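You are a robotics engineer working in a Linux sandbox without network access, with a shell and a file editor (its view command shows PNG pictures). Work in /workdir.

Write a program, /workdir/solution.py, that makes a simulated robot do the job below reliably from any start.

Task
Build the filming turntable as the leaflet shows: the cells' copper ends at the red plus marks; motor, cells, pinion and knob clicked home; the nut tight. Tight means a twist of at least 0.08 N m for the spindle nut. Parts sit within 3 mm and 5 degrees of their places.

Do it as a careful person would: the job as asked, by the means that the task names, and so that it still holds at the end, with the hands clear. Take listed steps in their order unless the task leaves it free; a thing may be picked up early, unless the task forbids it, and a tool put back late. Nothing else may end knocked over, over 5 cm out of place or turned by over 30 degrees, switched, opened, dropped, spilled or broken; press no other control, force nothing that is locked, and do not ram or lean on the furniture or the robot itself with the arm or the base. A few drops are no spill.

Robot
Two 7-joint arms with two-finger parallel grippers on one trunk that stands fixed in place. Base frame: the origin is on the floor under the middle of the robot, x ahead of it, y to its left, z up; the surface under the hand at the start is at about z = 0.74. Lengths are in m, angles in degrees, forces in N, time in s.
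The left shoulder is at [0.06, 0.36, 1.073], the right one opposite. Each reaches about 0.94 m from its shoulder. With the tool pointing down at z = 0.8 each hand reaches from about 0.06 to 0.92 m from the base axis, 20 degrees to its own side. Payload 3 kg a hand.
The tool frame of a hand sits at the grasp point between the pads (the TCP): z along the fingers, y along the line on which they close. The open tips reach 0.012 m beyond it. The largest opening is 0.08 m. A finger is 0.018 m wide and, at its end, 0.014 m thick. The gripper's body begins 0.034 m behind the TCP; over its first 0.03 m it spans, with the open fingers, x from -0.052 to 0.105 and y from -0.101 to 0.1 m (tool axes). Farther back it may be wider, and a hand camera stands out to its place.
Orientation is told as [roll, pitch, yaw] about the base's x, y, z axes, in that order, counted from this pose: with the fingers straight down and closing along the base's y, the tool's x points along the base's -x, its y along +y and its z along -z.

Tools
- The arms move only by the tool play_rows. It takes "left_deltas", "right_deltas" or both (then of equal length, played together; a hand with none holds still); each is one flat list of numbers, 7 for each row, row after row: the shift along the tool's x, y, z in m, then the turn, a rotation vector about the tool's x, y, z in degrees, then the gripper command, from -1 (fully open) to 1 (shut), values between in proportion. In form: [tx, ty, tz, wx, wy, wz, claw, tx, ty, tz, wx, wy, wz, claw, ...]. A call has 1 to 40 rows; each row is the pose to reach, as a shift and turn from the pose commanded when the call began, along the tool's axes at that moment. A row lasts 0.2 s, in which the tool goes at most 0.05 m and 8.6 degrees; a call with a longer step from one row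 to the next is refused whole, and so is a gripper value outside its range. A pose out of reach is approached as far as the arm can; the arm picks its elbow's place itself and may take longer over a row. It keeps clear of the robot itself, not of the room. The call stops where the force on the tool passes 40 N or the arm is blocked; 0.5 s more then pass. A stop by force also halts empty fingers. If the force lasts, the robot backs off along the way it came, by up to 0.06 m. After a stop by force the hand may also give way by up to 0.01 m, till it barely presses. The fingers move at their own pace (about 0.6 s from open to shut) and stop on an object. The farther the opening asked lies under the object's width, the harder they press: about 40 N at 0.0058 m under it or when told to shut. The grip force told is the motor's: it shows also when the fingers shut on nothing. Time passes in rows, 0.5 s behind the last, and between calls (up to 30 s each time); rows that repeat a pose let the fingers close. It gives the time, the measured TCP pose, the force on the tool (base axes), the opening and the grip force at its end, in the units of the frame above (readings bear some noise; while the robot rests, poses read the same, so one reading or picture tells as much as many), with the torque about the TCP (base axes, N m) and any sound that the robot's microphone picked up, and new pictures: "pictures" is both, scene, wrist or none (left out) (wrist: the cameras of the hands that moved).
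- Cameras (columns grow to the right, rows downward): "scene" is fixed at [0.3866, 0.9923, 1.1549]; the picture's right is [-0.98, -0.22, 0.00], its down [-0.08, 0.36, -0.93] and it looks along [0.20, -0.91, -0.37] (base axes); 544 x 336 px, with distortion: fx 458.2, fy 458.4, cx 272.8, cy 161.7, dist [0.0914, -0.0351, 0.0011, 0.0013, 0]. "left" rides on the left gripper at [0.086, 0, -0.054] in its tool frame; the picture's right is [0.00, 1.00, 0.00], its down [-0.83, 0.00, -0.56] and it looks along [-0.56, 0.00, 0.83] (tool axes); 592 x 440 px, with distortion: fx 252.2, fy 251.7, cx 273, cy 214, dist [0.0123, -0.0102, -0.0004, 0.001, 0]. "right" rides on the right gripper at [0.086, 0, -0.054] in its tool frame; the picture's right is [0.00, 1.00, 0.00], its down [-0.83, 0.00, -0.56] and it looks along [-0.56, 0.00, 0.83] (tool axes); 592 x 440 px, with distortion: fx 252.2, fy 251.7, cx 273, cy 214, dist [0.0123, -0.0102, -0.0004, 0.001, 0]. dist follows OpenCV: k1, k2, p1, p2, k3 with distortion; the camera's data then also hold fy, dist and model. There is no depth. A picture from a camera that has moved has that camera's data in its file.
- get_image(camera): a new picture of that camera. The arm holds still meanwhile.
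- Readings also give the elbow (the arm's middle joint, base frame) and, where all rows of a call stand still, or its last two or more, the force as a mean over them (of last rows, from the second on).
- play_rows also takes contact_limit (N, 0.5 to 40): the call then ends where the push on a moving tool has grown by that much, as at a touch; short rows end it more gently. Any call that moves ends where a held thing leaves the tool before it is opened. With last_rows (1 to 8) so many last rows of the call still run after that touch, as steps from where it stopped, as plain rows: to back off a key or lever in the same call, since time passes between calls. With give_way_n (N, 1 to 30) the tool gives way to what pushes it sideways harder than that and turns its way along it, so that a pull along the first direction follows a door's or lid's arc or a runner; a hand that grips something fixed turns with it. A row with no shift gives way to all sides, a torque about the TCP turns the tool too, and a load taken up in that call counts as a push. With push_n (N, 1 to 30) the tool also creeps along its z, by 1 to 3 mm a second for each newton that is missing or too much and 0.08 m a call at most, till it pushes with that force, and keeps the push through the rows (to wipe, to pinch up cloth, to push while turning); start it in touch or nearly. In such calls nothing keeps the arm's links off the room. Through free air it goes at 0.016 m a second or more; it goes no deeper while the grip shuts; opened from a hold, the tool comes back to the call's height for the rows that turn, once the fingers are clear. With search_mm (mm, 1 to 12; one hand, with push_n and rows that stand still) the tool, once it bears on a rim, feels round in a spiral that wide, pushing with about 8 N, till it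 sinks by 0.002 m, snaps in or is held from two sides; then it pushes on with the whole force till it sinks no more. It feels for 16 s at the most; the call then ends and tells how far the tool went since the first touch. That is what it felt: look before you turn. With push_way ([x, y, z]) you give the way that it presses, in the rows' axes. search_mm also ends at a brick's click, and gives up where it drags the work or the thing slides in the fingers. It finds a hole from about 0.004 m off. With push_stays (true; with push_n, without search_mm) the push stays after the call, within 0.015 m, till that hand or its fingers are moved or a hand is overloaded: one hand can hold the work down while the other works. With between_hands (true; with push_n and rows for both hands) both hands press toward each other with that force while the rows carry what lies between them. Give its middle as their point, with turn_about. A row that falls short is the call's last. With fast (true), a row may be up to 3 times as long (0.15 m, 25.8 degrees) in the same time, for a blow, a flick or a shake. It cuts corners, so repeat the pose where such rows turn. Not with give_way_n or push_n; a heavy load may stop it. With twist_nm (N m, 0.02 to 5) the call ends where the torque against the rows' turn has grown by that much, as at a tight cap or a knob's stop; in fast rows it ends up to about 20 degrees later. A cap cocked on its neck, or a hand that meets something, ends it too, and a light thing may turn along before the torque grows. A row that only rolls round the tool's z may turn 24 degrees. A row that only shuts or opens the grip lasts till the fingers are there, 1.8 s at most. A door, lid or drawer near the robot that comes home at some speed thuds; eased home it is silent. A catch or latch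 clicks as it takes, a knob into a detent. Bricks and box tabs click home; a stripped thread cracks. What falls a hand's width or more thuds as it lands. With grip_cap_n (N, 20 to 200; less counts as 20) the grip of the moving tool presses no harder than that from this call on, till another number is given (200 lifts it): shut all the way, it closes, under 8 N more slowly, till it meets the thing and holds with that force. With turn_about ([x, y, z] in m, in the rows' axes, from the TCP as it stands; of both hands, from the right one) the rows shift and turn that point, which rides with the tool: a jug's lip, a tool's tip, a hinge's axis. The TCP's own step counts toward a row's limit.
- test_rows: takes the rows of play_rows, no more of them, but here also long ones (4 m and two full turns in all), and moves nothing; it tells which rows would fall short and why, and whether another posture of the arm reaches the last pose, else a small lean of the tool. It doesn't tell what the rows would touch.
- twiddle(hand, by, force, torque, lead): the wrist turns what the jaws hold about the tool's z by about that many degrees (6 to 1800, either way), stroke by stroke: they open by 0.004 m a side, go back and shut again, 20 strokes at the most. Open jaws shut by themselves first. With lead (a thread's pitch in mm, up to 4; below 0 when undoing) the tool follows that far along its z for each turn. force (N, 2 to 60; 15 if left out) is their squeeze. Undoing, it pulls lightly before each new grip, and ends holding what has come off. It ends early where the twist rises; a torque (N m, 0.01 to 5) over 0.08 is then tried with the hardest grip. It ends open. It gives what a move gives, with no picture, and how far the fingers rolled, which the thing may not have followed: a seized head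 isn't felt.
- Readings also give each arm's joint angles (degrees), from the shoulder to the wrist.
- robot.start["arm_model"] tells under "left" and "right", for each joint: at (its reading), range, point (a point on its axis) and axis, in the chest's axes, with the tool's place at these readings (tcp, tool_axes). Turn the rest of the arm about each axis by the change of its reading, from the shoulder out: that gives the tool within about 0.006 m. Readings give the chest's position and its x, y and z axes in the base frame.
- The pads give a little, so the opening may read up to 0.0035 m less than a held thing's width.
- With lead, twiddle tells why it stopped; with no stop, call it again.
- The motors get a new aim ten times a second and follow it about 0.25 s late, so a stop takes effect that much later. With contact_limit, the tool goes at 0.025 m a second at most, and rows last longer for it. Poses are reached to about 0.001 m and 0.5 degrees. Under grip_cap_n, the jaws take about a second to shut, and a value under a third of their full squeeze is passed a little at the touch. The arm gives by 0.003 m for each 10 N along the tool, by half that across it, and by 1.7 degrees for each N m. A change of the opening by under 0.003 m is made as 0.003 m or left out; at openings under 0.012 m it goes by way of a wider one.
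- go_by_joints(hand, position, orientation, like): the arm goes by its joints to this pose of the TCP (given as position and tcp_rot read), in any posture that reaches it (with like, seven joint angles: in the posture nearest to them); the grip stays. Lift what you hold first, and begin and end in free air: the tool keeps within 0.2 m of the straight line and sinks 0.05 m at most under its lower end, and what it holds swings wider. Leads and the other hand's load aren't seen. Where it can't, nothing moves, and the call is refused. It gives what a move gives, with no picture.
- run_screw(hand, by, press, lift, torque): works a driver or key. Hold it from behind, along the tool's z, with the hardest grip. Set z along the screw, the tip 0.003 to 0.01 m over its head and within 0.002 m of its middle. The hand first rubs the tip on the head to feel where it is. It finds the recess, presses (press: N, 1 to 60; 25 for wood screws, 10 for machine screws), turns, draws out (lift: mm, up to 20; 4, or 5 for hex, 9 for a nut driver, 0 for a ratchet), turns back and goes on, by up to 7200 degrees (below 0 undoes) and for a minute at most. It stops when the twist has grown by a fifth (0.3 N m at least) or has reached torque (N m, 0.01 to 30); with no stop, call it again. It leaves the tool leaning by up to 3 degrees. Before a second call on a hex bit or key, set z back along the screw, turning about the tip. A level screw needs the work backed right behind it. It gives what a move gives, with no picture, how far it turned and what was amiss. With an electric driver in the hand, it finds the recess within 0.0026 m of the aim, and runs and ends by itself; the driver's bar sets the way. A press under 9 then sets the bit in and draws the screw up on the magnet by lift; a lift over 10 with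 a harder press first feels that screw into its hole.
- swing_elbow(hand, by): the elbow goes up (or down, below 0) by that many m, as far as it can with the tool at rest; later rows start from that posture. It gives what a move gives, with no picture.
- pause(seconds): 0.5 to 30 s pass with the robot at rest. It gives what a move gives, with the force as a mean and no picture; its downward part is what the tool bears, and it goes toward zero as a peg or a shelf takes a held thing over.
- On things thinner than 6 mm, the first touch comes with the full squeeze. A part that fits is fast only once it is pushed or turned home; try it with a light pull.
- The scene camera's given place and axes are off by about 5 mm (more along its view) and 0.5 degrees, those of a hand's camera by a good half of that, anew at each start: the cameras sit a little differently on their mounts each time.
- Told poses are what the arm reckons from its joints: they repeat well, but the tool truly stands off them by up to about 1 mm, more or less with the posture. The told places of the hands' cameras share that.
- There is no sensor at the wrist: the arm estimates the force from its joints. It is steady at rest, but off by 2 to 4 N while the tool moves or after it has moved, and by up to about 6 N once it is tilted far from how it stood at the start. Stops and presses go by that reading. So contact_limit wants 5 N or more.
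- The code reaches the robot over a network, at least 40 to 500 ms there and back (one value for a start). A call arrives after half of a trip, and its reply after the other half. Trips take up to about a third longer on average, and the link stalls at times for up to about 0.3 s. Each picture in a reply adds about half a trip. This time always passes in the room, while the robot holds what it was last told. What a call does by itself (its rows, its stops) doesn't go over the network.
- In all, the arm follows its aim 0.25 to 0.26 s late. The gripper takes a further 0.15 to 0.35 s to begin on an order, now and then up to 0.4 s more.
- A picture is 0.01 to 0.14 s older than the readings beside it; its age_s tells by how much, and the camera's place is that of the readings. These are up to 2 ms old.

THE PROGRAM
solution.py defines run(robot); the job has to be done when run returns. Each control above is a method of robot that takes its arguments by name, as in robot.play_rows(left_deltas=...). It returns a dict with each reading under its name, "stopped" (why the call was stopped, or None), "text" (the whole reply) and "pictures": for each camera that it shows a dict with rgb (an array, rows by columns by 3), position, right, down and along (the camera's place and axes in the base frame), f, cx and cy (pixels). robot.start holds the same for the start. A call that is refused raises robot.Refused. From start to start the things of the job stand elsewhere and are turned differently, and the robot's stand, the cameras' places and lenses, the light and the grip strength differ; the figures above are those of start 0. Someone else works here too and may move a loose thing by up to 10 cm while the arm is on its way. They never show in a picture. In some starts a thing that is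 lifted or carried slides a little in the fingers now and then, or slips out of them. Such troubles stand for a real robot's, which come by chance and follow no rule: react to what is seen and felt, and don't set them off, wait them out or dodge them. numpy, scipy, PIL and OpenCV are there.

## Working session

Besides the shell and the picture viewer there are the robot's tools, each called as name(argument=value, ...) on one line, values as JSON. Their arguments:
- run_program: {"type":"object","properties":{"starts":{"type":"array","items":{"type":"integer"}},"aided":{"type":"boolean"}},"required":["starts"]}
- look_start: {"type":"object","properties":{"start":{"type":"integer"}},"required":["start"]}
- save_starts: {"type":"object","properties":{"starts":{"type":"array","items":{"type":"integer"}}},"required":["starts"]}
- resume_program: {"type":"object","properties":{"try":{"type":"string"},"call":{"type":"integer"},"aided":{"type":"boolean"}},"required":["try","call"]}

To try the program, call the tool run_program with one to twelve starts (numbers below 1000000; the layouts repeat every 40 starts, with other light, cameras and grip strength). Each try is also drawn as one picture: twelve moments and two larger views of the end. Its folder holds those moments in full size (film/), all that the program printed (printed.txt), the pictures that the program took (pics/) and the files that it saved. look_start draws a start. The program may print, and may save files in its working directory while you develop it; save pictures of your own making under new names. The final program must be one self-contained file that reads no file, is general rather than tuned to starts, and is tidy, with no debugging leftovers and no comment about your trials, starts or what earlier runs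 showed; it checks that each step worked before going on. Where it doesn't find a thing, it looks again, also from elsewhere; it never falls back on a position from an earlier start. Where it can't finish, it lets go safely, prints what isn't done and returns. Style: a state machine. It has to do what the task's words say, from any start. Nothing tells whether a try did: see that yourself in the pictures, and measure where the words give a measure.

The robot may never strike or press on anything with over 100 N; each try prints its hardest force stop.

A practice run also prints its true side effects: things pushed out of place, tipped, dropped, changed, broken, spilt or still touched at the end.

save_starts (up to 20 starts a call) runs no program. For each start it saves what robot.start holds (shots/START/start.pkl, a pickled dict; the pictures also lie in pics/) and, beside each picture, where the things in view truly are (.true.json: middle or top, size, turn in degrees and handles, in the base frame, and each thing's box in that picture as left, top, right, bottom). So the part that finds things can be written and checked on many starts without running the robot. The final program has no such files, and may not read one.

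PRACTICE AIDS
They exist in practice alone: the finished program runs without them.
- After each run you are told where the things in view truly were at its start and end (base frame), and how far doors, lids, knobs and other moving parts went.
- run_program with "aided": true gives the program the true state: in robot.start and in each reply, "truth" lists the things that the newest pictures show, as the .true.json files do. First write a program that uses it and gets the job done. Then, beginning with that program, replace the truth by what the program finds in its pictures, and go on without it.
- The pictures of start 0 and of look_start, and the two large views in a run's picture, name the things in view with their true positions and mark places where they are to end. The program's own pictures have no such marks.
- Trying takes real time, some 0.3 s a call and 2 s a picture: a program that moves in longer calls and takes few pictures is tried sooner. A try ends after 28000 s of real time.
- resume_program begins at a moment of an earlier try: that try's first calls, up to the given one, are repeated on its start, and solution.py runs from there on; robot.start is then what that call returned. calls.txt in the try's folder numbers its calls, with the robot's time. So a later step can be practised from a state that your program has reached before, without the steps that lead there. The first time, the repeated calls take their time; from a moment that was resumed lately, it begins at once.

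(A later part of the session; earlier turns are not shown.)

```bash
cd /workdir && cat src/45_scene.py src/50_plan.py
```

```text
# ---------------------------------------------------------------------------------------------
# What is known of the bench
# ---------------------------------------------------------------------------------------------

@dataclass(eq=False)
class Part:
    kind: Kind
    pose: np.ndarray
    troubles: int = 0
    shifts: int = 0             # how often it has been set down elsewhere
    fast: bool = False          # it was heard to click, or felt to be tight
    looks: tuple = ()           # the tool's poses from which it has been looked at


class Scene:
    """The board, the housing with what has been built into it, and the loose parts."""

    def __init__(self, board, housing):
        self.board, self.housing = board, housing
        self.loose, self.built = [], []
        self.assembly = HOUSING
        self.vain = {kind: [] for kind in LEAFLET_ORDER}        # places that proved not to hold it

    def free_seats(self, kind):
        return [seat for seat in kind.seats if not any(seat is taken for _, taken in self.built)]

    def build(self, part, seat):
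        self.loose.remove(part)
        self.built.append((part.kind, seat))
        self.assembly = Shape(self.assembly.solids + part.kind.shape.at(seat), HOUSING.spacing, HOUSING.patch)

    def rename(self, part, kind):
        """The part has proved to be of this kind, so the one that was taken for that is of the other."""
        for other in self.loose:
            if other.kind is kind:
                other.kind = part.kind
        part.kind = kind

    def refresh_around(self, part, views):
        for other in self.loose:
            if other is not part and np.linalg.norm((other.pose - part.pose)[:3, 3]) < 70:
                seen = spot_part(other.kind, views, other.pose[:3, 3])
                if seen.quality > 0.2 and np.linalg.norm((seen.pose - part.pose)[:3, 3]) > 12:
                    other.pose = seen.pose

    def follow_housing(self, views):
        """Takes over the housing's pose from close views. False if they don't show it near where it was."""
        known = level_frame(*self.housing[:2, 3], BOARD_Z, heading(self.housing[:3, 0]))
        for step in (1, 3):
            turns = [known @ level_frame(0, 0, 0, 1.2 * step * k) for k in range(-2, 3)]
            rough = match(self.assembly, views, turns, lattice(step, 5 * step, 5 * step, 0))[0].pose
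            change = fit(self.assembly, views, lambda v, _: nudged(rough, v), (2, 2, 0.7, 0.2, 0.2, 1))
            self.quality = rate(self.assembly, views, nudged(rough, change)).quality
            if self.quality > 0.22:
                self.housing = nudged(rough, change)
                return True
        return False

    def find_housing(self, views):
        """The same from far views, wherever it has gone."""
        if not self.follow_housing(best_views(views, self.housing[:3, 3], 3, 80)):
            housing = spot_housing(views)
            if housing is None:
                return False
            self.housing = housing
        return True

    def fixtures(self):
        return SLAB.at(self.board) + HOLDERS.at(self.board)

    def solids(self, without=None):
        parts = [part for part in self.loose if part is not without]
        return (self.fixtures() + self.assembly.at(self.housing)
                + [solid for part in parts for solid in part.kind.shape.at(part.pose)])

    def cover(self, centre, without=None):
        """What might hide a thing at this place."""
        return Shape([solid for solid in self.solids(without)
                      if np.linalg.norm(solid.pose[:3, 3] - centre) < np.linalg.norm(solid.half) + 60])

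    def terrain(self, without=None):
        return Terrain(self.solids(without) + LEAFLET.at(self.board) + WALLS.at(self.board))

    def blobs(self, kind, views, count):
        """The places where the kind's paint stands out most, apart from things that are known."""
        family = NEUTRALS if kind.paint in NEUTRALS else (kind.paint,)
        known = Shape([solid for solid in self.fixtures() + self.assembly.at(self.housing) if solid.paint in family]
                      + [solid for part in self.loose for solid in part.kind.shape.at(part.pose)]
                      + LEAFLET.at(self.board))
        plan = from_above(views, lambda view: view.paint(kind.paint).clip(0) * view.beside(known, np.eye(4)),
                          BOARD_Z + 8)
        radius = kind.shape.solids[0].radius
        plan = disc_mean(plan, radius) - disc_mean(plan, 2 * radius + 6)
        on_board = carry(inverse(self.board), np.dstack([PLAN, plan]))
        plan *= (np.abs(on_board[..., 0] + 50) < 370) & (np.abs(on_board[..., 1]) < 560)
        for place in self.vain[kind]:
            plan *= np.where(np.linalg.norm(PLAN - place[:2], axis=2) < 15, 0.5, 1)
        least = max(0.06, 0.3 * plan.max())
        return [np.array([x, y, BOARD_Z + 6]) for x, y in peaks(plan, count, kind.shape.radius + radius, least)]

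    def take_stock(self, views):
        """Finds the loose parts anew: one kind after another, and the look-alikes together."""
        self.loose = []
        plain = sorted(set(LEAFLET_ORDER) - set(LOOK_ALIKES), key=lambda kind: -kind.shape.radius)
        for group in [[kind] for kind in plain] + [LOOK_ALIKES]:
            wanted = [kind for kind in group for _ in self.free_seats(kind)]
            places = self.blobs(wanted[0], views, len(wanted)) if wanted else []
            seen = [{kind: spot_part(kind, best_views(views, place, 2), place) for kind in set(wanted)}
                    for place in places]
            kinds = max(itertools.permutations(wanted, len(seen)),
                        key=lambda kinds: sum(sightings[kind].quality for sightings, kind in zip(seen, kinds)))
            self.loose += [Part(kind, sightings[kind].pose) for sightings, kind in zip(seen, kinds)]


class Terrain:
    """The height of all things as seen from above, widened by each of the margins."""

    CORNER, SIZE = PLAN[0, 0].astype(int), (PLAN[-1, -1] - PLAN[0, 0]).astype(int)
    MARGINS = (1, 2, 4, 8, 14)
    CROWDING = np.array([np.inf, 7.0, 2.0, 1.0, 0.3, 0.0])

    def __init__(self, solids):
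        heights = np.full(self.SIZE, TABLE_Z, np.float32)
        for solid in solids:
            middle, reach = solid.pose[:2, 3], (np.abs(solid.pose[:3, :3]) @ solid.half)[:2] + 1
            (x0, y0), (x1, y1) = self.cells(middle - reach), self.cells(middle + reach)
            ground = np.mgrid[x0:x1, y0:y1].reshape(2, -1).T + self.CORNER - middle
            eye, inward = np.array([*middle, 1e6]), inverse(solid.pose)
            rays = np.column_stack([ground / 1e6, np.full(len(ground), -1.0)]) @ inward[:3, :3].T
            tops = 1e6 - solid.hit(carry(inward, eye), rays).reshape(x1 - x0, y1 - y0)
            heights[x0:x1, y0:y1] = np.maximum(heights[x0:x1, y0:y1], tops)
        self.heights, widened = heights, []
        for more in np.diff(self.MARGINS, prepend=0):
            heights = cv2.dilate(heights, cv2.getStructuringElement(cv2.MORPH_ELLIPSE, (2 * more + 1,) * 2))
            widened.append(heights)
        self.widened = np.dstack(widened)

    def cells(self, points):
        return np.clip(points[..., :2] - self.CORNER + 0.5, 0, self.SIZE - 1).astype(int)

    def gaps(self, poses, cloud):
        """For each pose and margin, how far the cloud stays above everything."""
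        points = cloud @ poses[:, :3, :3].transpose(0, 2, 1) + poses[:, None, :3, 3]
        cells = self.cells(points)
        return (points[..., 2:] - self.widened[cells[..., 0], cells[..., 1]]).min(axis=1)

    def crowding(self, poses, cloud):
        """A cost for each pose: infinite where the cloud would touch, 0 where it has ample room."""
        return self.CROWDING[np.sum(self.gaps(poses, cloud) > 0.7, axis=1)]

    def free_spots(self, radius):
        """Places on the board that have nothing within the radius."""
        flat = np.uint8(np.abs(self.heights - BOARD_Z) < 0.5)
        room = cv2.distanceTransform(flat, cv2.DIST_L2, 5)[::20, ::20]
        return np.argwhere(room > radius) * 20 + self.CORNER


# ---------------------------------------------------------------------------------------------
# Planning
# ---------------------------------------------------------------------------------------------

PICK_GAP, RELEASE_GAP = 4.0, 2.5
SPINS = np.array([level_frame(0, 0, 0, yaw) for yaw in range(0, 360, 10)])


@dataclass
class Hold:
    """A way to hold a part: the tool's pose in the part's frame, and the width between the pads."""
    pose: np.ndarray
    width: float
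    cost: float = 0.0


@dataclass
class Goals:
    """Poses that would do for a part, what each costs, and the seat that each stands for."""
    poses: np.ndarray
    costs: np.ndarray
    seats: list
    gap: float = RELEASE_GAP
    slant: float = 52
    roll: float = 20


@dataclass
class Move:
    cost: float
    arm: Arm
    hold: Hold
    grasp: np.ndarray           # the tool's pose at the pick
    place: np.ndarray           # the part's pose at the end, in the housing's frame
    seat: np.ndarray            # None where the part is only set down


@lru_cache(maxsize=None)
def holds(kind, makeshift=False):
    """The holds square across a part, and on request those that only serve to shift it."""
    grips = [(level, 0, 0, 0.2 * rank) for rank, level in enumerate(kind.levels)]
    if makeshift:
        grips += [(sign * level, sign * skew, side, 1.5 + abs(side) / 4) for level, skew in kind.makeshift
                  for sign in (-1, 1) for side in ((0, -5, 5) if skew else (0,))]
    found = []
    for (level, skew, side, cost), pitch in itertools.product(grips, range(-180, 180, 5)):
        cos, sin = np.cos(np.radians(pitch)), abs(np.sin(np.radians(pitch)))
        if skew and (sin < 0.7 or pitch % 10):
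            continue
        deepest = (level - kind.floor - 9 * sin) / cos if cos > 0.6 else 7
        rotation = turn(X * skew) @ hand_rotation(0, pitch)
        width = round(np.ptp(kind.shape.cloud @ rotation[:, 1])) if skew else kind.width
        found += [Hold(frame(Z * level + rotation @ (side, 0, beyond - FINGER_TIP), rotation), width,
                       cost + 0.3 * (7 - beyond))
                  for beyond in sorted({min(option, deepest) for option in (7, 5.5, 4, 2)})
                  if beyond >= 3.5 * sin * sin]
    return found


def efforts(arm, hold, goals):
    """What each goal costs with this hold, apart from crowding."""
    tools = goals.poses @ hold.pose
    lean = angle_between(tools[:, :3, 2], -Z)
    roll = np.abs(90 - angle_between(tools[:, :3, 1], Z))
    fits = (lean <= goals.slant) & (roll <= goals.roll)
    costs = np.full(len(tools), np.inf)
    if fits.any():
        costs[fits] = (goals.costs + lean / 15 + roll / 8)[fits] + arm.effort(tools[fits])
    return costs


def best_goal(arm, hold, goals, terrain, bound=np.inf):
    """The cost and the index of the best goal for this hold, or (inf, None)."""
    costs, cloud = efforts(arm, hold, goals), hand_cloud(hold.width, hold.width + 2 * goals.gap)
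    best, order = (np.inf, None), np.argsort(costs)
    for first in range(0, len(order), 8):
        batch = order[first:first + 8]
        batch = batch[costs[batch] < min(bound, best[0])]
        if not len(batch):
            break
        totals = costs[batch] + terrain.crowding(goals.poses[batch] @ hold.pose, cloud)
        if totals.min() < best[0]:
            best = totals.min(), batch[totals.argmin()]
    return best


def pick_goals(pose):
    return Goals(pose @ SPINS, np.zeros(len(SPINS)), [None] * len(SPINS), gap=PICK_GAP)


def seat_goals(kind, scene):
    """The part in any of its free seats, best with the camera looking in over the housing."""
    flips = [np.eye(4)] + [frame(0, turn(Y * 180))] * (kind.lies and kind.reversible)
    seats, poses = zip(*((seat, scene.housing @ seat @ flip @ spin)
                         for seat in scene.free_seats(kind) for flip in flips for spin in SPINS))
    poses = np.array(poses)
    inward = (scene.housing - poses)[:, :3, 3] * (1, 1, 0)
    facing = np.sum(np.cross(poses[:, :3, 1], Z) * inward, axis=1)
    return Goals(poses, (1 - np.clip(facing / 50, -1, 1)) * 0.6, seats, slant=kind.slant, roll=6)


def resting_pose(kind, spot, yaw, tilt):
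    attitude = level_frame(0, 0, 0, yaw) @ frame(0, turn(Y * tilt))
    return shifted(attitude, (*spot, BOARD_Z - carry(attitude, kind.shape.cloud)[:, 2].min()))


def clears_board(kind, hold):
    tools = resting_pose(kind, (0, 0), 0, 90 * kind.lies) @ SPINS @ hold.pose
    cloud = hand_cloud(hold.width, hold.width + 2 * PICK_GAP)
    return (cloud @ tools[:, 2, :3].T + tools[:, 2, 3]).min(axis=0).max() > BOARD_Z + 0.8


def rest_goals(part, seats, terrain, arms):
    """The part set down on the board; the costs include those of taking it on to a seat."""
    kind, onward = part.kind, []
    for arm in arms:
        best = np.inf, None
        for hold in holds(kind):
            cost = hold.cost + best_goal(arm, hold, seats, terrain, best[0] - hold.cost)[0]
            if cost < best[0] and clears_board(kind, hold):
                best = cost, hold
        onward += [(arm, *best)] if best[1] else []

    def later(pose):
        return min((cost + best_goal(arm, hold, pick_goals(pose), terrain)[0] for arm, cost, hold in onward),
                   default=np.inf)

    spots = terrain.free_spots(kind.shape.radius + 12)
    farthest = np.max([np.linalg.norm(spots - arm.shoulder[:2], axis=1) for arm in arms], axis=0)
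    bother = 3 * ramp(farthest, 660, 860) + np.linalg.norm(spots - part.pose[:2, 3], axis=1) / 300
    chosen = []
    for k in np.argsort(bother):
        if len(chosen) < 12 and all(np.linalg.norm(spots[k] - spots[other]) > 45 for other in chosen):
            chosen.append(k)

    # A part that is let go at a slant falls level; one that should stand may be laid down as a last resort.
    tilts = {tilt: abs(abs(tilt) - 90) / 8 + 12 * (not kind.lies)
             for tilt in range(-180, 180, 10) if abs(abs(tilt) - 90) <= 30}
    tilts.update({} if kind.lies else {tilt: abs(tilt) / 8 for tilt in range(-40, 41, 10)})
    poses, costs = [], []
    for k in chosen:
        standing = 0 if kind.lies else later(resting_pose(kind, spots[k], 0, 0))
        for yaw in range(0, 360, 20):
            lying = {side: later(resting_pose(kind, spots[k], yaw, 90 * side)) if kind.lies else 0
                     for side in (-1, 1)}
            poses += [resting_pose(kind, spots[k], yaw, tilt) for tilt in tilts]
            costs += [bother[k] / 3 + cost + standing + lying[1 if tilt > 0 else -1] for tilt, cost in tilts.items()]
    return Goals(np.reshape(poses, (-1, 4, 4)), np.array(costs), [None] * len(poses))


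def plan_move(part, scene, arms, candidates, goals, terrain, bound=40):
    """The easiest way for one of the arms to take the part to one of the goals, or None."""
    picks, least_goal, best = pick_goals(part.pose), goals.costs.min(initial=np.inf), None
    options = [(hold.cost + 0.5 * arm.parked + efforts(arm, hold, picks).min(), arm, hold)
               for arm in arms for hold in candidates]
    for least, arm, hold in sorted(options, key=lambda option: option[0]):
        if least + least_goal >= bound:
            break
        cost = hold.cost + 0.5 * arm.parked
        pick_cost, pick = best_goal(arm, hold, picks, terrain, bound - cost - least_goal)
        if pick is not None:
            goal_cost, goal = best_goal(arm, hold, goals, terrain, bound - cost - pick_cost)
            if cost + pick_cost + goal_cost < bound:
                bound = cost + pick_cost + goal_cost
                best = Move(bound, arm, hold, picks.poses[pick] @ hold.pose,
                            inverse(scene.housing) @ goals.poses[goal], goals.seats[goal])
    return best


def plan_part(part, scene, arms, patience):
    """Takes the part to its seat, or first to a better place if that saves more than the patience."""
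    terrain, seats = scene.terrain(part), seat_goals(part.kind, scene)
    direct = plan_move(part, scene, arms, holds(part.kind), seats, terrain)
    if direct and direct.cost < 5 + patience:
        return direct
    rests = rest_goals(part, seats, terrain, arms)
    return plan_move(part, scene, arms, holds(part.kind, True), rests, terrain,
                     direct.cost - patience if direct else 40) or direct


def plan_set_down(part, held, move, scene, arms):
    """The move, changed so that it ends on the board; failing that, where it began."""
    terrain, hold = scene.terrain(part), Hold(inverse(held), move.hold.width)
    rests = rest_goals(part, seat_goals(part.kind, scene), terrain, arms)
    best = best_goal(move.arm, hold, rests, terrain)[1]
    place = move.grasp @ held if best is None else rests.poses[best]
    return Move(0, move.arm, hold, move.grasp, inverse(scene.housing) @ place, None)


def viewpoints(arm, target, distance, terrain, cover, used):
    """Two poses from which the arm's camera sees the target from different sides, and their cost."""
    outward = heading(target - arm.shoulder)
    options = list(itertools.product((0, 40, 90), (0, 15, 30), range(0, 360, 20)))
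    poses = np.array([looking_pose(target, distance + farther,
                                   turn(turn(Z * outward) @ Y * -lean) @ hand_rotation(outward + yaw))
                      for farther, lean, yaw in options])
    eyes = poses[:, :3, :3] @ CAMERA_PLACE + poses[:, :3, 3]
    around = target + lattice(8, 8, 8, 0) + Z * 4
    costs = arm.effort(poses) + np.array(options) @ (1 / 40, 1 / 15, 0)
    costs += np.where(terrain.gaps(poses, hand_cloud(FULL_OPENING, FULL_OPENING))[:, -1] > 15, 0, np.inf)
    costs += 4 * ramp(angle_between(eyes - target, Z), 45, 70)
    costs += [5 * cover.hides(eye, around).mean() if cost < np.inf else 0 for eye, cost in zip(eyes, costs)]
    costs += sum(2 * ramp(np.linalg.norm(eyes - carry(pose, CAMERA_PLACE), axis=1), 50, 20) for pose in used)
    sights = unit(eyes - target)
    turning = angle_between(poses[:, :3, 0], arm.aim[:3, 0]) / 150
    pairs = (costs + turning)[:, None] + costs + 6 * ramp(sights @ sights.T, 0.76, 0.95) - sights @ sights.T
    first, second = np.unravel_index(pairs.argmin(), pairs.shape)
    return pairs.min(), poses[first], poses[second]
```

```bash
cd /workdir && cat src/30_vision.py src/35_find.py; cat dev/log.py dev/ld.py dev/sub.py
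```

```text
# ---------------------------------------------------------------------------------------------
# Pictures
# ---------------------------------------------------------------------------------------------

# Middle and spread of each paint in (log red/green, log blue/green, log brightness).
PAINTS = {
    'board': ((-0.28, 0.20, -0.55), (0.08, 0.06, 0.6)),
    'table': ((0.19, -0.23, -0.4), (0.06, 0.06, 0.6)),
    'grey': ((0.01, 0.02, -0.4), (0.08, 0.08, 0.6)),
    'steel': ((0.01, 0.03, -0.8), (0.1, 0.1, 0.8)),
    'black': ((0.0, 0.07, -1.6), (0.12, 0.11, 0.4)),
    'navy': ((-0.29, 0.43, -1.6), (0.2, 0.22, 0.45)),
    'red': ((1.0, 0.0, -1.2), (0.3, 0.12, 0.55)),
    'blue': ((-0.48, 0.7, -1.05), (0.2, 0.2, 0.55)),
    'green': ((-0.72, -0.48, -1.35), (0.23, 0.19, 0.55)),
    'brass': ((0.25, -0.85, -1.0), (0.15, 0.3, 0.6)),
    'copper': ((0.46, -0.63, -1.1), (0.15, 0.22, 0.55)),
    'orange': ((0.7, -0.6, -1.1), (0.22, 0.25, 0.55)),
}
GROUNDS, NEUTRALS, WARM = ('board', 'table'), ('grey', 'steel', 'black'), ('red', 'orange', 'brass')
EDGE_WAYS = 8
EDGE_VARIANCE = 3.0


def sample(image, pixels):
    pixels = pixels.astype(np.float32)
    return cv2.remap(image, pixels[..., 0], pixels[..., 1], cv2.INTER_LINEAR)


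class Lens:
    """What is learnt about a hand camera: how it sits off its told place, and its white."""

    def __init__(self):
        self.error = np.zeros(6)
        self.white = np.full(3, 200.0)
        self.known = False


class View:
    """A picture from a hand camera, freed of distortion."""

    def __init__(self, picture, lens, tool, opening):
        self.lens, self.tool, self.opening = lens, tool, opening
        axes = np.column_stack([picture[name] for name in ('right', 'down', 'along')])
        self.told = frame(1000 * np.array(picture['position']), Rotation.from_matrix(axes).as_matrix())
        self.focal = np.array([picture['f'], picture.get('fy', picture['f'])])
        self.centre = np.array([picture['cx'], picture['cy']], float)
        self.size = picture['rgb'].shape[1::-1]
        matrix = np.diag([*self.focal, 1])
        matrix[:2, 2] = self.centre
        maps = cv2.initUndistortRectifyMap(matrix, np.array(picture.get('dist', [0.0] * 5), float),
                                           None, matrix, self.size, cv2.CV_32FC1)
        self.image = cv2.remap(picture['rgb'].astype(np.float32), *maps, cv2.INTER_CUBIC,
                               borderMode=cv2.BORDER_REPLICATE).clip(0, 255)
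        self.renew()

    def renew(self):
        """Takes over what is now known about the lens."""
        self.pose = nudged(self.told, self.lens.error)
        self.eye = self.pose[:3, 3]
        for name in ('clear', 'layers'):
            self.__dict__.pop(name, None)

    def flatten(self, points):
        """Pixels of points that are given in the camera's frame."""
        return points[..., :2] / np.maximum(points[..., 2:], 1) * self.focal + self.centre

    def pixels(self, points):
        return self.flatten(carry(inverse(self.pose), points))

    def index(self, pixels):
        return (np.clip(pixels[..., 1] + 0.5, 0, self.size[1] - 1).astype(int),
                np.clip(pixels[..., 0] + 0.5, 0, self.size[0] - 1).astype(int))

    def beside(self, shape, pose):
        """1 at the pixels that the shape leaves free."""
        rows, columns = np.mgrid[1:self.size[1]:3, 1:self.size[0]:3]
        flat = (np.column_stack([columns.ravel(), rows.ravel()]) - self.centre) / self.focal
        camera = inverse(pose) @ self.pose
        rays = unit(np.column_stack([flat, np.ones(len(flat))])) @ camera[:3, :3].T
        free = np.isinf(shape.depth(camera[:3, 3], rays))
        free = cv2.resize(free.reshape(rows.shape).astype(np.uint8), self.size)
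        return cv2.erode(free, np.ones((5, 5)), borderValue=0)

    @cached_property
    def clear(self):
        """1 at the pixels that the hand leaves free."""
        return self.beside(Shape(HAND_BODY.solids + fingers(self.opening)), self.tool).astype(np.float32)

    def without(self, shape, pose):
        """The same view, but blind where the shape is."""
        view = copy.copy(self)
        view.renew()
        view.clear = self.clear * self.beside(shape, pose)
        return view

    def colours(self):
        logs = np.log(cv2.GaussianBlur(self.image, (0, 0), 0.7) / self.lens.white + 0.05)
        return np.dstack([logs[..., 0] - logs[..., 1], logs[..., 2] - logs[..., 1], logs.mean(axis=2)])

    def likeness(self):
        """For each paint and pixel: from -1 where it is surely something else to 1 where it is that."""
        colour = self.colours().transpose(2, 0, 1).astype(np.float32)
        chance = np.array([(1 + sum(((c - m) / s) ** 2 for c, m, s in zip(colour, *paint)) / 4) ** -3
                           for paint in PAINTS.values()])
        named = dict(zip(PAINTS, chance))
        rival = np.array([0.02 + sum(named[other] for other in GROUNDS if other != name)
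                          + 0.25 * sum(named[other] for other in WARM if other != name and name in WARM)
                          for name in PAINTS])
        likeness = (chance - rival) / (chance + rival)
        glare = 1.3 * ramp(self.image.max(axis=2), 225, 250) - 1
        likeness[len(GROUNDS):] = np.maximum(likeness[len(GROUNDS):], glare)
        return likeness

    @cached_property
    def layers(self):
        """How well, in percent, each pixel suits an edge of each direction and each paint."""
        logs = np.log(cv2.GaussianBlur(self.image, (0, 0), 0.8) + 25)
        dx, dy = (cv2.Sobel(logs, cv2.CV_32F, k, 1 - k, scale=1 / 8) for k in (1, 0))
        xx, xy, yy = ((a * b).mean(axis=2) for a, b in ((dx, dx), (dx, dy), (dy, dy)))
        strongest = cv2.dilate(xx + yy, np.ones((5, 5))) + 0.02 ** 2
        edges = [cv2.GaussianBlur(((yy - xx) * np.cos(a) - 2 * xy * np.sin(a)) / strongest, (0, 0), 0.7)
                 for a in np.arange(EDGE_WAYS, dtype=np.float32) * 2 * np.pi / EDGE_WAYS]
        edges = np.clip(edges, 0, 0.8) * 1.6 - 0.3
        return (np.concatenate([edges, self.likeness()]) * (100 * self.clear)).astype(np.int8)

    def paint(self, name):
        return self.layers[EDGE_WAYS + list(PAINTS).index(name)] / np.float32(100)

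    def agreement(self, shape, pose, shifts, cover=None):
        """The evidence for the shape at the pose moved by each shift, and the most it could be."""
        eye = carry(inverse(pose), self.eye)
        local = inverse(self.pose) @ pose
        points, pieces = shape.edges(eye)
        spots, areas, paints = shape.surface(eye)
        along = self.flatten(carry(local, points + pieces)) - self.flatten(carry(local, points))
        way = np.rint(np.arctan2(along[:, 1], along[:, 0]) / np.pi * EDGE_WAYS).astype(int) % EDGE_WAYS
        lengths = np.linalg.norm(np.cross(pieces, unit(points - eye)), axis=1)
        points = np.vstack([points, spots])
        weights = np.r_[lengths, max(2.5 / shape.radius, 0.06) * areas]
        whole = weights.sum()
        if cover is not None:
            weights *= ~cover.hides(self.eye, carry(pose, points))
        points = carry(local, points)
        x, y, z = np.float32(points.T)[:, None] + np.float32(self.pose[:3, :3].T @ shifts.T)[:, :, None]
        columns, rows = ((along / z * float(focal) + float(centre + 0.5)).clip(0, size - 1).astype(np.int32)
                         for along, focal, centre, size in zip((x, y), self.focal, self.centre, self.size))
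        cells = (np.int32(np.r_[way, EDGE_WAYS + paints]) * self.size[1] + rows) * self.size[0] + columns
        most = 0.4 * whole + 0.6 * weights @ self.clear[self.index(self.flatten(points))]
        return self.layers.take(cells) @ np.float32(weights / 100), most

    def find_edges(self, shape, pose, reach, cover=None):
        """Where the picture has the shape's edges: model points, pixels, normals and weights."""
        points, pieces = shape.edges(carry(inverse(pose), self.eye))
        pixels = self.pixels(carry(pose, points))
        along = self.pixels(carry(pose, points + 0.1 * pieces)) - pixels
        weights = np.minimum(10 * np.linalg.norm(along, axis=1), 4) * self.clear[self.index(pixels)]
        if cover is not None:
            weights *= ~cover.hides(self.eye, carry(pose, points))
        along = unit(along)
        normals = along[:, ::-1] * (-1, 1)
        steps = np.arange(-2 * np.ceil(reach) - 3, 2 * np.ceil(reach) + 4) / 2
        line = pixels[:, None] + steps[:, None] * normals[:, None]
        profile = sum(sample(self.image, line + k * along[:, None]) for k in (-1.2, 0, 1.2)) / 3
        slope = np.linalg.norm(profile[:, 4:] + profile[:, 3:-1] - profile[:, 1:-3] - profile[:, :-4], axis=2)
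        before, here, after, steps = slope[:, :-2], slope[:, 1:-1], slope[:, 2:], steps[3:-3]
        merit = (here > before) * (here >= after) * np.sqrt(here) * np.exp(-(steps / reach) ** 2)
        best = np.arange(len(points)), merit.argmax(axis=1)
        bend = np.maximum(2 * here[best] - before[best] - after[best], 1e-6)
        offsets = steps[best[1]] + np.clip((after[best] - before[best]) / bend / 4, -0.25, 0.25)
        weights *= (merit[best] > 0) * ramp(here[best], 10, 50)
        return points, pixels + offsets[:, None] * normals, normals, weights


def fit(shape, views, place, doubt, reaches=(3, 2, 1.5, 1.5), cover=None):
    """The parameters for which the shape's edges lie best on those of the pictures.

    place(parameters, view) is the shape's pose, and doubt tells how far from 0 each may well be.
    """
    doubt = np.array(doubt, float)
    parameters = np.zeros(len(doubt))
    for reach in reaches:
        found = [view.find_edges(shape, place(parameters, view), reach, cover) for view in views]
        weights = np.concatenate([edge[3] for edge in found])

        def misses(trial):
            return np.concatenate([
                np.sum((view.pixels(carry(place(trial, view), points)) - pixels) * normals, axis=1)
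                for view, (points, pixels, normals, _) in zip(views, found)])

        miss = misses(parameters)
        slopes = np.column_stack([(misses(parameters + 0.01 * way) - miss) / 0.01
                                  for way in np.eye(len(doubt))])
        step = np.zeros(len(doubt))
        for _ in range(5):
            trust = weights / (1 + ((miss + slopes @ step) / (0.35 * reach)) ** 2) ** 2 / EDGE_VARIANCE
            step = -np.linalg.solve(slopes.T @ (trust[:, None] * slopes) + np.diag(doubt ** -2),
                                    slopes.T @ (trust * miss) + parameters / doubt ** 2)
        parameters = parameters + step
    return parameters


# ---------------------------------------------------------------------------------------------
# Finding things in pictures
# ---------------------------------------------------------------------------------------------

CELL_SIZE = 2.0
PLAN = np.stack(np.meshgrid(np.arange(240, 1020, CELL_SIZE), np.arange(-700, 720, CELL_SIZE),
                            indexing='ij'), axis=-1)


def balance_white(views):
    """Sets the white of the views' lens so that board and table have their known colours."""
    for _ in range(3):
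        colours = np.vstack([view.colours()[view.clear > 0][::7] for view in views])
        known = np.array([PAINTS[name][0] for name in ('board', 'table')])
        casts = [np.median(colours[np.linalg.norm(colours[:, :2] - paint[:2], axis=1) < 0.2] - paint, axis=0)
                 for paint in known]
        red, blue, light = np.nan_to_num(np.mean(casts, axis=0))
        views[0].lens.white = views[0].lens.white * np.exp(np.array([red, 0, blue]) + light)
    for view in views:
        view.renew()


def from_above(views, layer, z):
    """The mean of a layer of the views on a level plane."""
    points = np.dstack([PLAN, np.full(PLAN.shape[:2], z)])
    total, weight = 0.0, 1e-9
    for view in views:
        pixels = view.pixels(points)
        share = sample(view.clear, pixels) * unit(view.eye - points)[..., 2] ** 4
        total, weight = total + share * sample(np.float32(layer(view)), pixels), weight + share
    return np.float32(total / weight)


def disc_mean(plan, radius):
    offsets = np.arange(-int(radius / CELL_SIZE), int(radius / CELL_SIZE) + 1) * CELL_SIZE
    disc = (np.hypot(*np.meshgrid(offsets, offsets)) <= radius).astype(np.float32)
    return cv2.filter2D(plan, -1, disc / disc.sum())


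def peaks(plan, count, apart, least):
    """The places of the highest peaks of a plan."""
    plan = plan.copy()
    for _ in range(count):
        cell = np.unravel_index(plan.argmax(), plan.shape)
        if plan[cell] < least:
            return
        yield PLAN[cell]
        plan[np.linalg.norm(PLAN - PLAN[cell], axis=2) < apart] = -np.inf


@dataclass
class Sighting:
    """How well a shape at a pose agrees with pictures: in all, and as a share of the most possible."""
    evidence: float
    quality: float
    pose: np.ndarray

    @property
    def merit(self):
        return self.evidence * max(self.quality, 0.01)


def match(shape, views, poses, shifts, cover=None):
    """For each pose, the best of its shifts; the best of these first."""
    found = []
    for pose in poses:
        evidence, most = map(sum, zip(*(view.agreement(shape, pose, shifts, cover) for view in views)))
        best = evidence.argmax()
        found.append(Sighting(evidence[best], evidence[best] / max(most, 1), shifted(pose, shifts[best])))
    return sorted(found, key=lambda sighting: -sighting.evidence)


def best_views(views, point, count, radius=20.0):
    """Those of the views that show the surroundings of a point, the nearest and steepest first."""
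    around = point + lattice(radius / 1.4, radius / 1.4, radius / 1.4, 0)
    worth = [view.clear[view.index(view.pixels(around))].mean() ** 3
             * unit(view.eye - point)[2] / np.linalg.norm(view.eye - point) for view in views]
    return [views[k] for k in np.argsort(worth)[::-1][:count] if worth[k] > 0.15 * max(worth)]


def spot_housing(views):
    """The housing's pose to within a few millimetres, or None."""
    white = from_above(views, lambda view: np.minimum(view.paint('grey'), view.colours()[..., 2] + 1),
                       BOARD_Z + 25)
    found = []
    for x, y in peaks(2 * disc_mean(white, 88) - 1.8 * disc_mean(white, 120), 3, 100, 0.2):
        near = best_views(views, np.array([x, y, BOARD_Z]), 1, 80)
        middle = match(RIM, near, [frame((x, y, BOARD_Z))], lattice(2, 24, 24, 8))[0].pose
        found += match(HOUSING, near, [middle @ level_frame(0, 0, 0, yaw) for yaw in range(0, 360, 3)],
                       lattice(1.5, 1.5, 1.5, 0))[:1]
    best = max(found, key=lambda sighting: sighting.evidence, default=None)
    return best.pose if best and best.quality > 0.15 else None


def calibrate(views, housing):
    """Finds how the views' camera sits on its mount; gives the housing's pose as it then shows."""
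    lens = views[0].lens
    equations, offsets = [np.diag([0, 0, 1, 0.1, 0.1, 0.1])], [np.zeros(6)]
    housing = shifted(housing, Z * (BOARD_Z - housing[2, 3]))
    for view in views:
        seen = match(RIM, [view], [housing], lattice(2, 18, 18, 12))[0].pose
        equations.append(np.hstack([np.eye(3), -view.pose[:3, :3]]))
        offsets.append(seen[:3, 3] - housing[:3, 3])
    rough = np.linalg.lstsq(np.vstack(equations), np.concatenate(offsets), rcond=None)[0]
    housing, lens.error = shifted(housing, rough[:3] * (1, 1, 0)), lens.error + np.r_[rough[3:], 0, 0, 0]
    for view in views:
        view.renew()
    housing = match(HOUSING, views, [housing @ level_frame(0, 0, 0, yaw) for yaw in range(-4, 5)],
                    lattice(1, 0, 0, 0))[0].pose

    def placed(values):
        return housing @ level_frame(*values[6:10])

    def apparent(values, view):
        wobble = values[10 + 3 * views.index(view):][:3]
        camera = shifted(nudged(view.told, lens.error + values[:6]), wobble)
        return view.pose @ inverse(camera) @ placed(values)

    values = fit(HOUSING, views, apparent, [5, 5, 5, 0.5, 0.5, 0.5, 9, 9, 0.5, 3] + [0.3] * 3 * len(views),
                 reaches=(4, 3, 2, 2, 1.5, 1.5))
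    lens.error = lens.error + values[:6]
    for view in views:
        view.renew()
    return placed(values)


def spot_board(views, housing):
    """The board's pose. Its cradles and forks tell which end is which."""
    blue = from_above(views, lambda view: view.paint('board'), BOARD_Z)
    solid = cv2.morphologyEx((blue > 0).astype(np.uint8), cv2.MORPH_OPEN, np.ones((7, 7)))
    near = np.linalg.norm(PLAN - housing[:2, 3], axis=2) < 650
    (x, y), (length, width), yaw = cv2.minAreaRect(PLAN[(solid > 0) & near].astype(np.float32))
    yaw += 90 * (length > width)
    rough = match(HOLDERS, views, [level_frame(x, y, BOARD_Z, yaw + extra) for extra in (-1, 0, 1, 179, 180, 181)],
                  lattice(2, 16, 16, 0))[0].pose
    values = fit(HOLDERS, views, lambda v, view: rough @ level_frame(v[0], v[1], 0, v[2]), [5, 5, 2])
    return rough @ level_frame(values[0], values[1], 0, values[2])


def directions(apart, most=180):
    """Directions about so many degrees apart, up to an angle from z."""
    for tilt in np.arange(0, most + 0.01, apart):
        count = max(1, round(360 * np.sin(np.radians(tilt)) / apart))
        for yaw in np.arange(count) * 360 / count:
            yield turn(Z * yaw) @ turn(Y * tilt) @ Z


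def rate(shape, views, pose, cover=None):
    return match(shape, views, [pose], np.zeros((1, 3)), cover)[0]


def polish(shape, views, pose, doubt=(3, 3, 3, 10, 10), cover=None):
    """The pose of a round thing, fitted to its edges."""
    return nudged(pose, np.r_[fit(shape, views, lambda v, _: nudged(pose, np.r_[v, 0]), doubt, cover=cover), 0])


def spot_part(kind, views, centre):
    """The best sighting of a part near a roughly known place, taking it to rest level."""
    axes = [turn(Z * yaw) @ X for yaw in range(0, 180 if kind.reversible else 360, 15)] if kind.lies else [Z]
    pose = match(kind.shape, views, [axis_frame(centre, axis) for axis in axes], lattice(2, 14, 14, 10))[0].pose
    return match(kind.shape, views, [pose], lattice(0.7, 2, 2, 2))[0]


def find_pose(kind, views, centre, cover):
    """The best sighting of a part near a roughly known place, however it lies."""
    shape = kind.shape
    apart = min(22.5, 300 / shape.radius)
    most = 4 * apart if shape.flat else 90 if kind.reversible else 180

    def scan(apart, shifts):
        return match(shape, views, [axis_frame(centre, axis) for axis in directions(apart, most)], shifts, cover)

    starts = spot_part(kind, views, centre), scan(min(2 * most / 3, 45), lattice(2, 14, 14, 10))[0]
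    centre = max(starts, key=lambda sighting: sighting.evidence).pose[:3, 3]
    rough = scan(apart, lattice(2, 6, 6, 6))
    found = []
    for pose in (sighting.pose for sighting in rough[:5]):
        for lean, step in ((apart / 2, 1), (apart / 4, 0.5)):
            leans = [pose @ frame(0, swing(Z, axis)) for axis in directions(lean, lean)]
            pose = match(shape, views, leans, lattice(step, 2 * step, 2 * step, 2 * step), cover)[0].pose
        found.append(rate(shape, views, polish(shape, views, pose, cover=cover), cover))
    best = max(found, key=lambda sighting: sighting.evidence)
    centre, axis = best.pose[:3, 3], best.pose[:3, 2]
    if kind.reversible and axis[2] < 0:
        axis = -axis

    # Parts mostly rest level, so a slant has to show clearly.
    level = axis_frame(centre, axis * (1, 1, 0) if kind.lies else Z)
    level = match(shape, views, [level], lattice(0.5, 1.5, 1.5, 1.5), cover)[0].pose
    level = polish(shape, views, level, (3, 3, 3, 10 if kind.lies else 0.01, 0.01), cover)
    flat = rate(shape, views, level, cover)
    if flat.evidence > 0.88 * best.evidence and angle_between(level[:3, 2], axis) < 16:
        best, axis = flat, level[:3, 2] if kind.lies else Z
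    return Sighting(best.evidence, best.quality, axis_frame(best.pose[:3, 3], axis))


def follow(shape, views, pose, cover, reach, height, tilt):
    """The sighting of a thing that is within the reach of the pose; height and tilt are as doubtful as given."""
    shifts = lattice(reach / 5, reach, reach, height)
    scores = sum(view.agreement(shape, pose, shifts, cover)[0] for view in views)
    rough = shifted(pose, shifts[np.argmax(scores * (1 - 0.03 * np.linalg.norm(shifts, axis=1)))])

    def place(values, _=None):
        return frame(rough[:3, 3] + values[:3], turn(values[3:]) @ rough[:3, :3])

    return rate(shape, views, place(fit(shape, views, place, (1.5, 1.5, height, tilt, tilt, 3), cover=cover)), cover)


def slid(held, x, z, pitch):
    """A part's pose in the tool's frame, changed in the ways that the pads allow."""
    return frame(held[:3, 3] + (x, 0, z), turn(Y * pitch) @ held[:3, :3])


def squared(seen, meant):
    """The pose in the tool's frame that a part takes as the pads shut on it."""
    x, _, z = seen[:3, 3] - meant[:3, 3]
    return slid(meant, x, z, turn_vector(swing(meant[:3, 2], seen[:3, 2]))[1])


def follow_held(shape, views, held):
    """The pose of a part in the tool's frame: as it was, unless the views show that it has slid."""
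    shifts, found = lattice(0.5, 0, 0, 9), []
    for pitch in range(-20, 21, 4):
        scores = sum(view.agreement(shape, view.tool @ slid(held, 0, 0, pitch), shifts @ view.tool[:3, :3].T)[0]
                     for view in views)
        scores = scores * (1 - 0.02 * np.linalg.norm(shifts, axis=1) - 0.01 * abs(pitch))
        found.append((scores.max(), *shifts[scores.argmax(), ::2], pitch))
    rough = np.array(max(found)[1:])
    _, z, pitch = rough + fit(shape, views, lambda v, view: view.tool @ slid(held, *rough + v), (0.05, 1, 2))
    return slid(held, 0, z * (abs(z) > 1.8), pitch * (abs(pitch) > 3 + 60 / shape.radius))




import pickle,time,traceback
np.set_printoptions(precision=1,suppress=True,linewidth=220)
import builtins
_T=open('trace.txt','w')
def print(*a,**k):
    builtins.print(*a,file=_T,flush=True)
    if str(a[0]).startswith(('Setback','Not done','The turn','Traceback','sim ')): builtins.print(*a)
LOG=[]; CALLS=[]; NOW=dict(t=0,b=None,state=None,truth=None,calls=0)
_call=Arm.call
def _logged_call(self,name,**kw):
    r=_call(self,name,**kw); NOW['t']=r['time_s']; NOW['calls']+=1; self.force=np.array(r.get(self.side+'_mean force') or r[self.side+'_ft_force'])
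    CALLS.append((self.side,name,kw,r['time_s'],self.tool,r[self.side+'_joint angles'],self.elbow,self.opening,self.stopped,self.force,r[self.side+'_torque'],NOW['state']))
    if name=='swing_elbow':
        print('       swing',self.side,self.elbow.round(),self.stopped or '',[l for l in self.text.split('\n') if 'reach' in l] if len(CALLS)<60 else ''); return r
    extra=[l for l in self.text.split('\n') if l.startswith(('heard','fingers rolled')) or 'first touch' in l or 'out of reach' in l]
    special={k:v for k,v in kw.items() if k in('push_n','search_mm','contact_limit','twist_nm','by')}
    if extra or self.stopped or special:
        b=NOW['b']; rise=' rise %.1f'%b.rise() if b.held is not None else ''
        st=(self.stopped or '').split('): ')[-1].split(';')[0].replace('the force on the tool changed by as much as was asked','touch')
        print('      ',special,rise,'F',self.force,'w %.1f'%self.opening,st,*extra)
    return r
Arm.call=_logged_call
def _look(self):
    r=self.robot.get_image(camera=self.side); p=r['pictures'][self.side]; b=NOW['b']; NOW['truth']=r.get('truth'); NOW['calls']+=1
    q={k:v for k,v in p.items() if k!='rgb'}; q['png']=cv2.imencode('.png',p['rgb'])[1]
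    LOG.append(dict(picture=q,side=self.side,tool=self.tool,opening=self.opening,truth=r.get('truth'),state=NOW['state'],step=NOW['step'],t=NOW['t'],
        kind=b.part.kind.name if b.part else None,held=b.held,part=b.part.pose if b.part else None,housing=b.scene.housing if b.scene else None,
        built=[(k.name,s) for k,s in b.scene.built] if b.scene else [],place=b.move.place if b.move else None,hold=b.move.hold.pose if b.move else None))
    return View(p,self.lens,self.tool,self.opening)
Arm.look=_look
def _true(name,near):
    c=[t for t in NOW['truth'] or [] if t['name'].endswith(name)]
    if c:
        t=min(c,key=lambda t:np.linalg.norm(1000*np.array(t['centre'])-near)); return 1000*np.array(t['centre']),t
    return None,None
def _report(b,state,nxt):
    p=b.part; s=''
    if state is State.SURVEY and b.scene:
        s='H %s yaw %.1f board %s '%(b.scene.housing[:3,3],heading(b.scene.housing[:3,0]),b.scene.board[:2,3])+' '.join('%s%s'%(q.kind.name[:3],q.pose[:2,3].round().astype(int)) for q in b.scene.loose)
        if NOW['truth'] is not None:
            T=[t for x in LOG[-16:] for t in x['truth']]; NOW['truth']=T
            s+='\n        errors '+' '.join('%s %.0f'%(q.kind.name[:3],np.linalg.norm(_true(q.kind.name,q.pose[:3,3])[0]-q.pose[:3,3])) for q in b.scene.loose if _true(q.kind.name,q.pose[:3,3])[0] is not None)
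    if state is State.LOCATE:
        s='%s tilt %.0f yaw %.0f'%(p.pose[:3,3],angle_between(p.pose[:3,2],Z),heading(p.pose[:3,2])); c,t=_true(p.kind.name,p.pose[:3,3])
        if t: s+='  err %s true tilt %s yaw %s'%(p.pose[:3,3]-c,t['tilt'],t['yaw'])
    if state is State.PLAN and b.move:
        m=b.move; s='%s cost %.1f lean %.0f/%.0f %s w %.0f in hand %s'%(m.arm.side,m.cost,angle_between(m.grasp[:3,2],-Z),angle_between((m.place@m.hold.pose)[:3,2],-Z),'seat' if m.seat is not None else 'STAGE',m.hold.width,inverse(m.hold.pose)[:3,3])
    if state in(State.PICK,State.ALIGN) and b.held is not None:
        s='held %s pitch %.1f w %.1f'%(b.held[:3,3],turn_vector(swing(inverse(b.move.hold.pose)[:3,2],b.held[:3,2]))[1],b.arm.opening); c,t=_true(p.kind.name,b.arm.tool[:3,3])
        if t: s+=' true %s'%carry(inverse(LOG[-1]['tool']),c)
    if state in(State.ALIGN,State.CHECK):
        H=b.scene.housing; s+=' H %s yaw %.1f q %.2f'%(H[:3,3],heading(H[:3,0]),getattr(b.scene,'quality',0)); c,t=_true('housing',H[:3,3])
        if t:
            TH=level_frame(c[0],c[1],748,t['yaw']+90)@frame(X*18); s+=' true %s %s'%(TH[:2,3],t['yaw']+90); c,t=_true(p.kind.name,b.arm.tool[:3,3])
            if t and b.held is not None:
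                T=inverse(H)@LOG[-1]['tool']; s+=' REL %s tilt %s'%(T[:3,:3].T@((T@b.held)[:3,3]-carry(inverse(TH),c)),t['tilt'])
    if state is State.CHECK and hasattr(b,'seen'):
        seen,meant=b.seen; s+=' | off %s ang %.1f q %.2f'%(seen.pose[:3,3]-meant[:3,3],angle_between(seen.pose[:3,2],meant[:3,2]),seen.quality); c,t=_true(p.kind.name,meant[:3,3])
        if t: s+=' true off %s tilt %s'%(c-meant[:3,3],t['tilt'])
    if s or state is not State.CHOOSE: print('%4.0f c%d %s %s %s'%(NOW['t'],NOW['calls'],state.name,p.kind.name if p else '',s))
def _wrap(state):
    f=getattr(Builder,state.name.lower())
    def g(self):
        NOW['state']=state.name; NOW['step']=NOW.get('step',0)+1
        try: nxt=f(self)
        except Mishap:
            print('%4.0f c%d %s %s MISHAP at %s elbow %s'%(NOW['t'],NOW['calls'],state.name,self.part.kind.name if self.part else '',self.arm.tool[:3,3],self.arm.elbow)); raise
        try: _report(self,state,nxt)
        except Exception: print(traceback.format_exc())
        if STOP_AFTER and self.scene and any(k.name==STOP_AFTER for k,_ in self.scene.built) and nxt is State.CHOOSE: return State.FINISH
        return nxt
    setattr(Builder,state.name.lower(),g)
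STOP_AFTER=None
for _s in State:
    if _s is not State.DONE: _wrap(_s)
def run(robot):
    b=NOW['b']=Builder(robot); t0=time.process_time()
    try: b.run()
    except Exception: print(traceback.format_exc())
    import resource
    print('sim %.0f s, cpu %.0f s, rss %d MB, elbow out %s'%(NOW['t'],time.process_time()-t0,resource.getrusage(0).ru_maxrss/1024,[int(a.wall+20-max(c[6][1]*a.sign for c in CALLS if c[0]==a.side)) for a in b.arms]))
    pickle.dump(dict(views=LOG,calls=CALLS,lens={a.side:(a.lens.error,a.lens.white) for a in b.arms},board=b.scene.board if b.scene else None),open('log.pkl','wb'))
exec(open('/workdir/dev/vis.py').read())
class Run:
    def __init__(s,d):
        s.name=d.rstrip('/').split('/')[-1]; D=pickle.load(open(d+'/log.pkl','rb')); s.v=D['views']; s.board=D['board']; s.L={}
        for k,(e,w) in D['lens'].items(): s.L[k]=Lens(); s.L[k].error,s.L[k].white=e,w
    def view(s,x):
        p=dict(x['picture']); p['rgb']=cv2.imdecode(p['png'],1); return View(p,s.L[x['side']],x['tool'],x['opening'])
    def steps(s,*states):
        for _,g in itertools.groupby(s.v,key=lambda x:x['step']):
            g=list(g)
            if g[0]['state'] in states: yield g
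    def scene(s,x):
        sc=Scene(s.board,x['housing'])
        for n,seat in x['built']:
            p=Part(KIND[n],None); sc.loose.append(p); sc.build(p,seat)
        return sc
def true(x,name,near):
    c=[t for t in x['truth'] or [] if t['name'].endswith(name)]
    if not c: return None,None
    t=min(c,key=lambda t:np.linalg.norm(1000*np.array(t['centre'])-near)); return 1000*np.array(t['centre']),t
def true_housing(x):
    c,t=true(x,'housing',0)
    return None if c is None else level_frame(c[0],c[1],748,t['yaw']+90)@frame(X*18)
def sub(f,*pairs):
    f='/workdir/'+f; s=open(f).read()
    for a,b in pairs:
        assert a in s,(f,a)
        s=s.replace(a,b)
    open(f,'w').write(s)
def between(f,a,b,new):
    f='/workdir/'+f; s=open(f).read(); i=s.index(a); j=s.index(b,i+1) if b else len(s)
    open(f,'w').write(s[:i]+new+s[j:])
```

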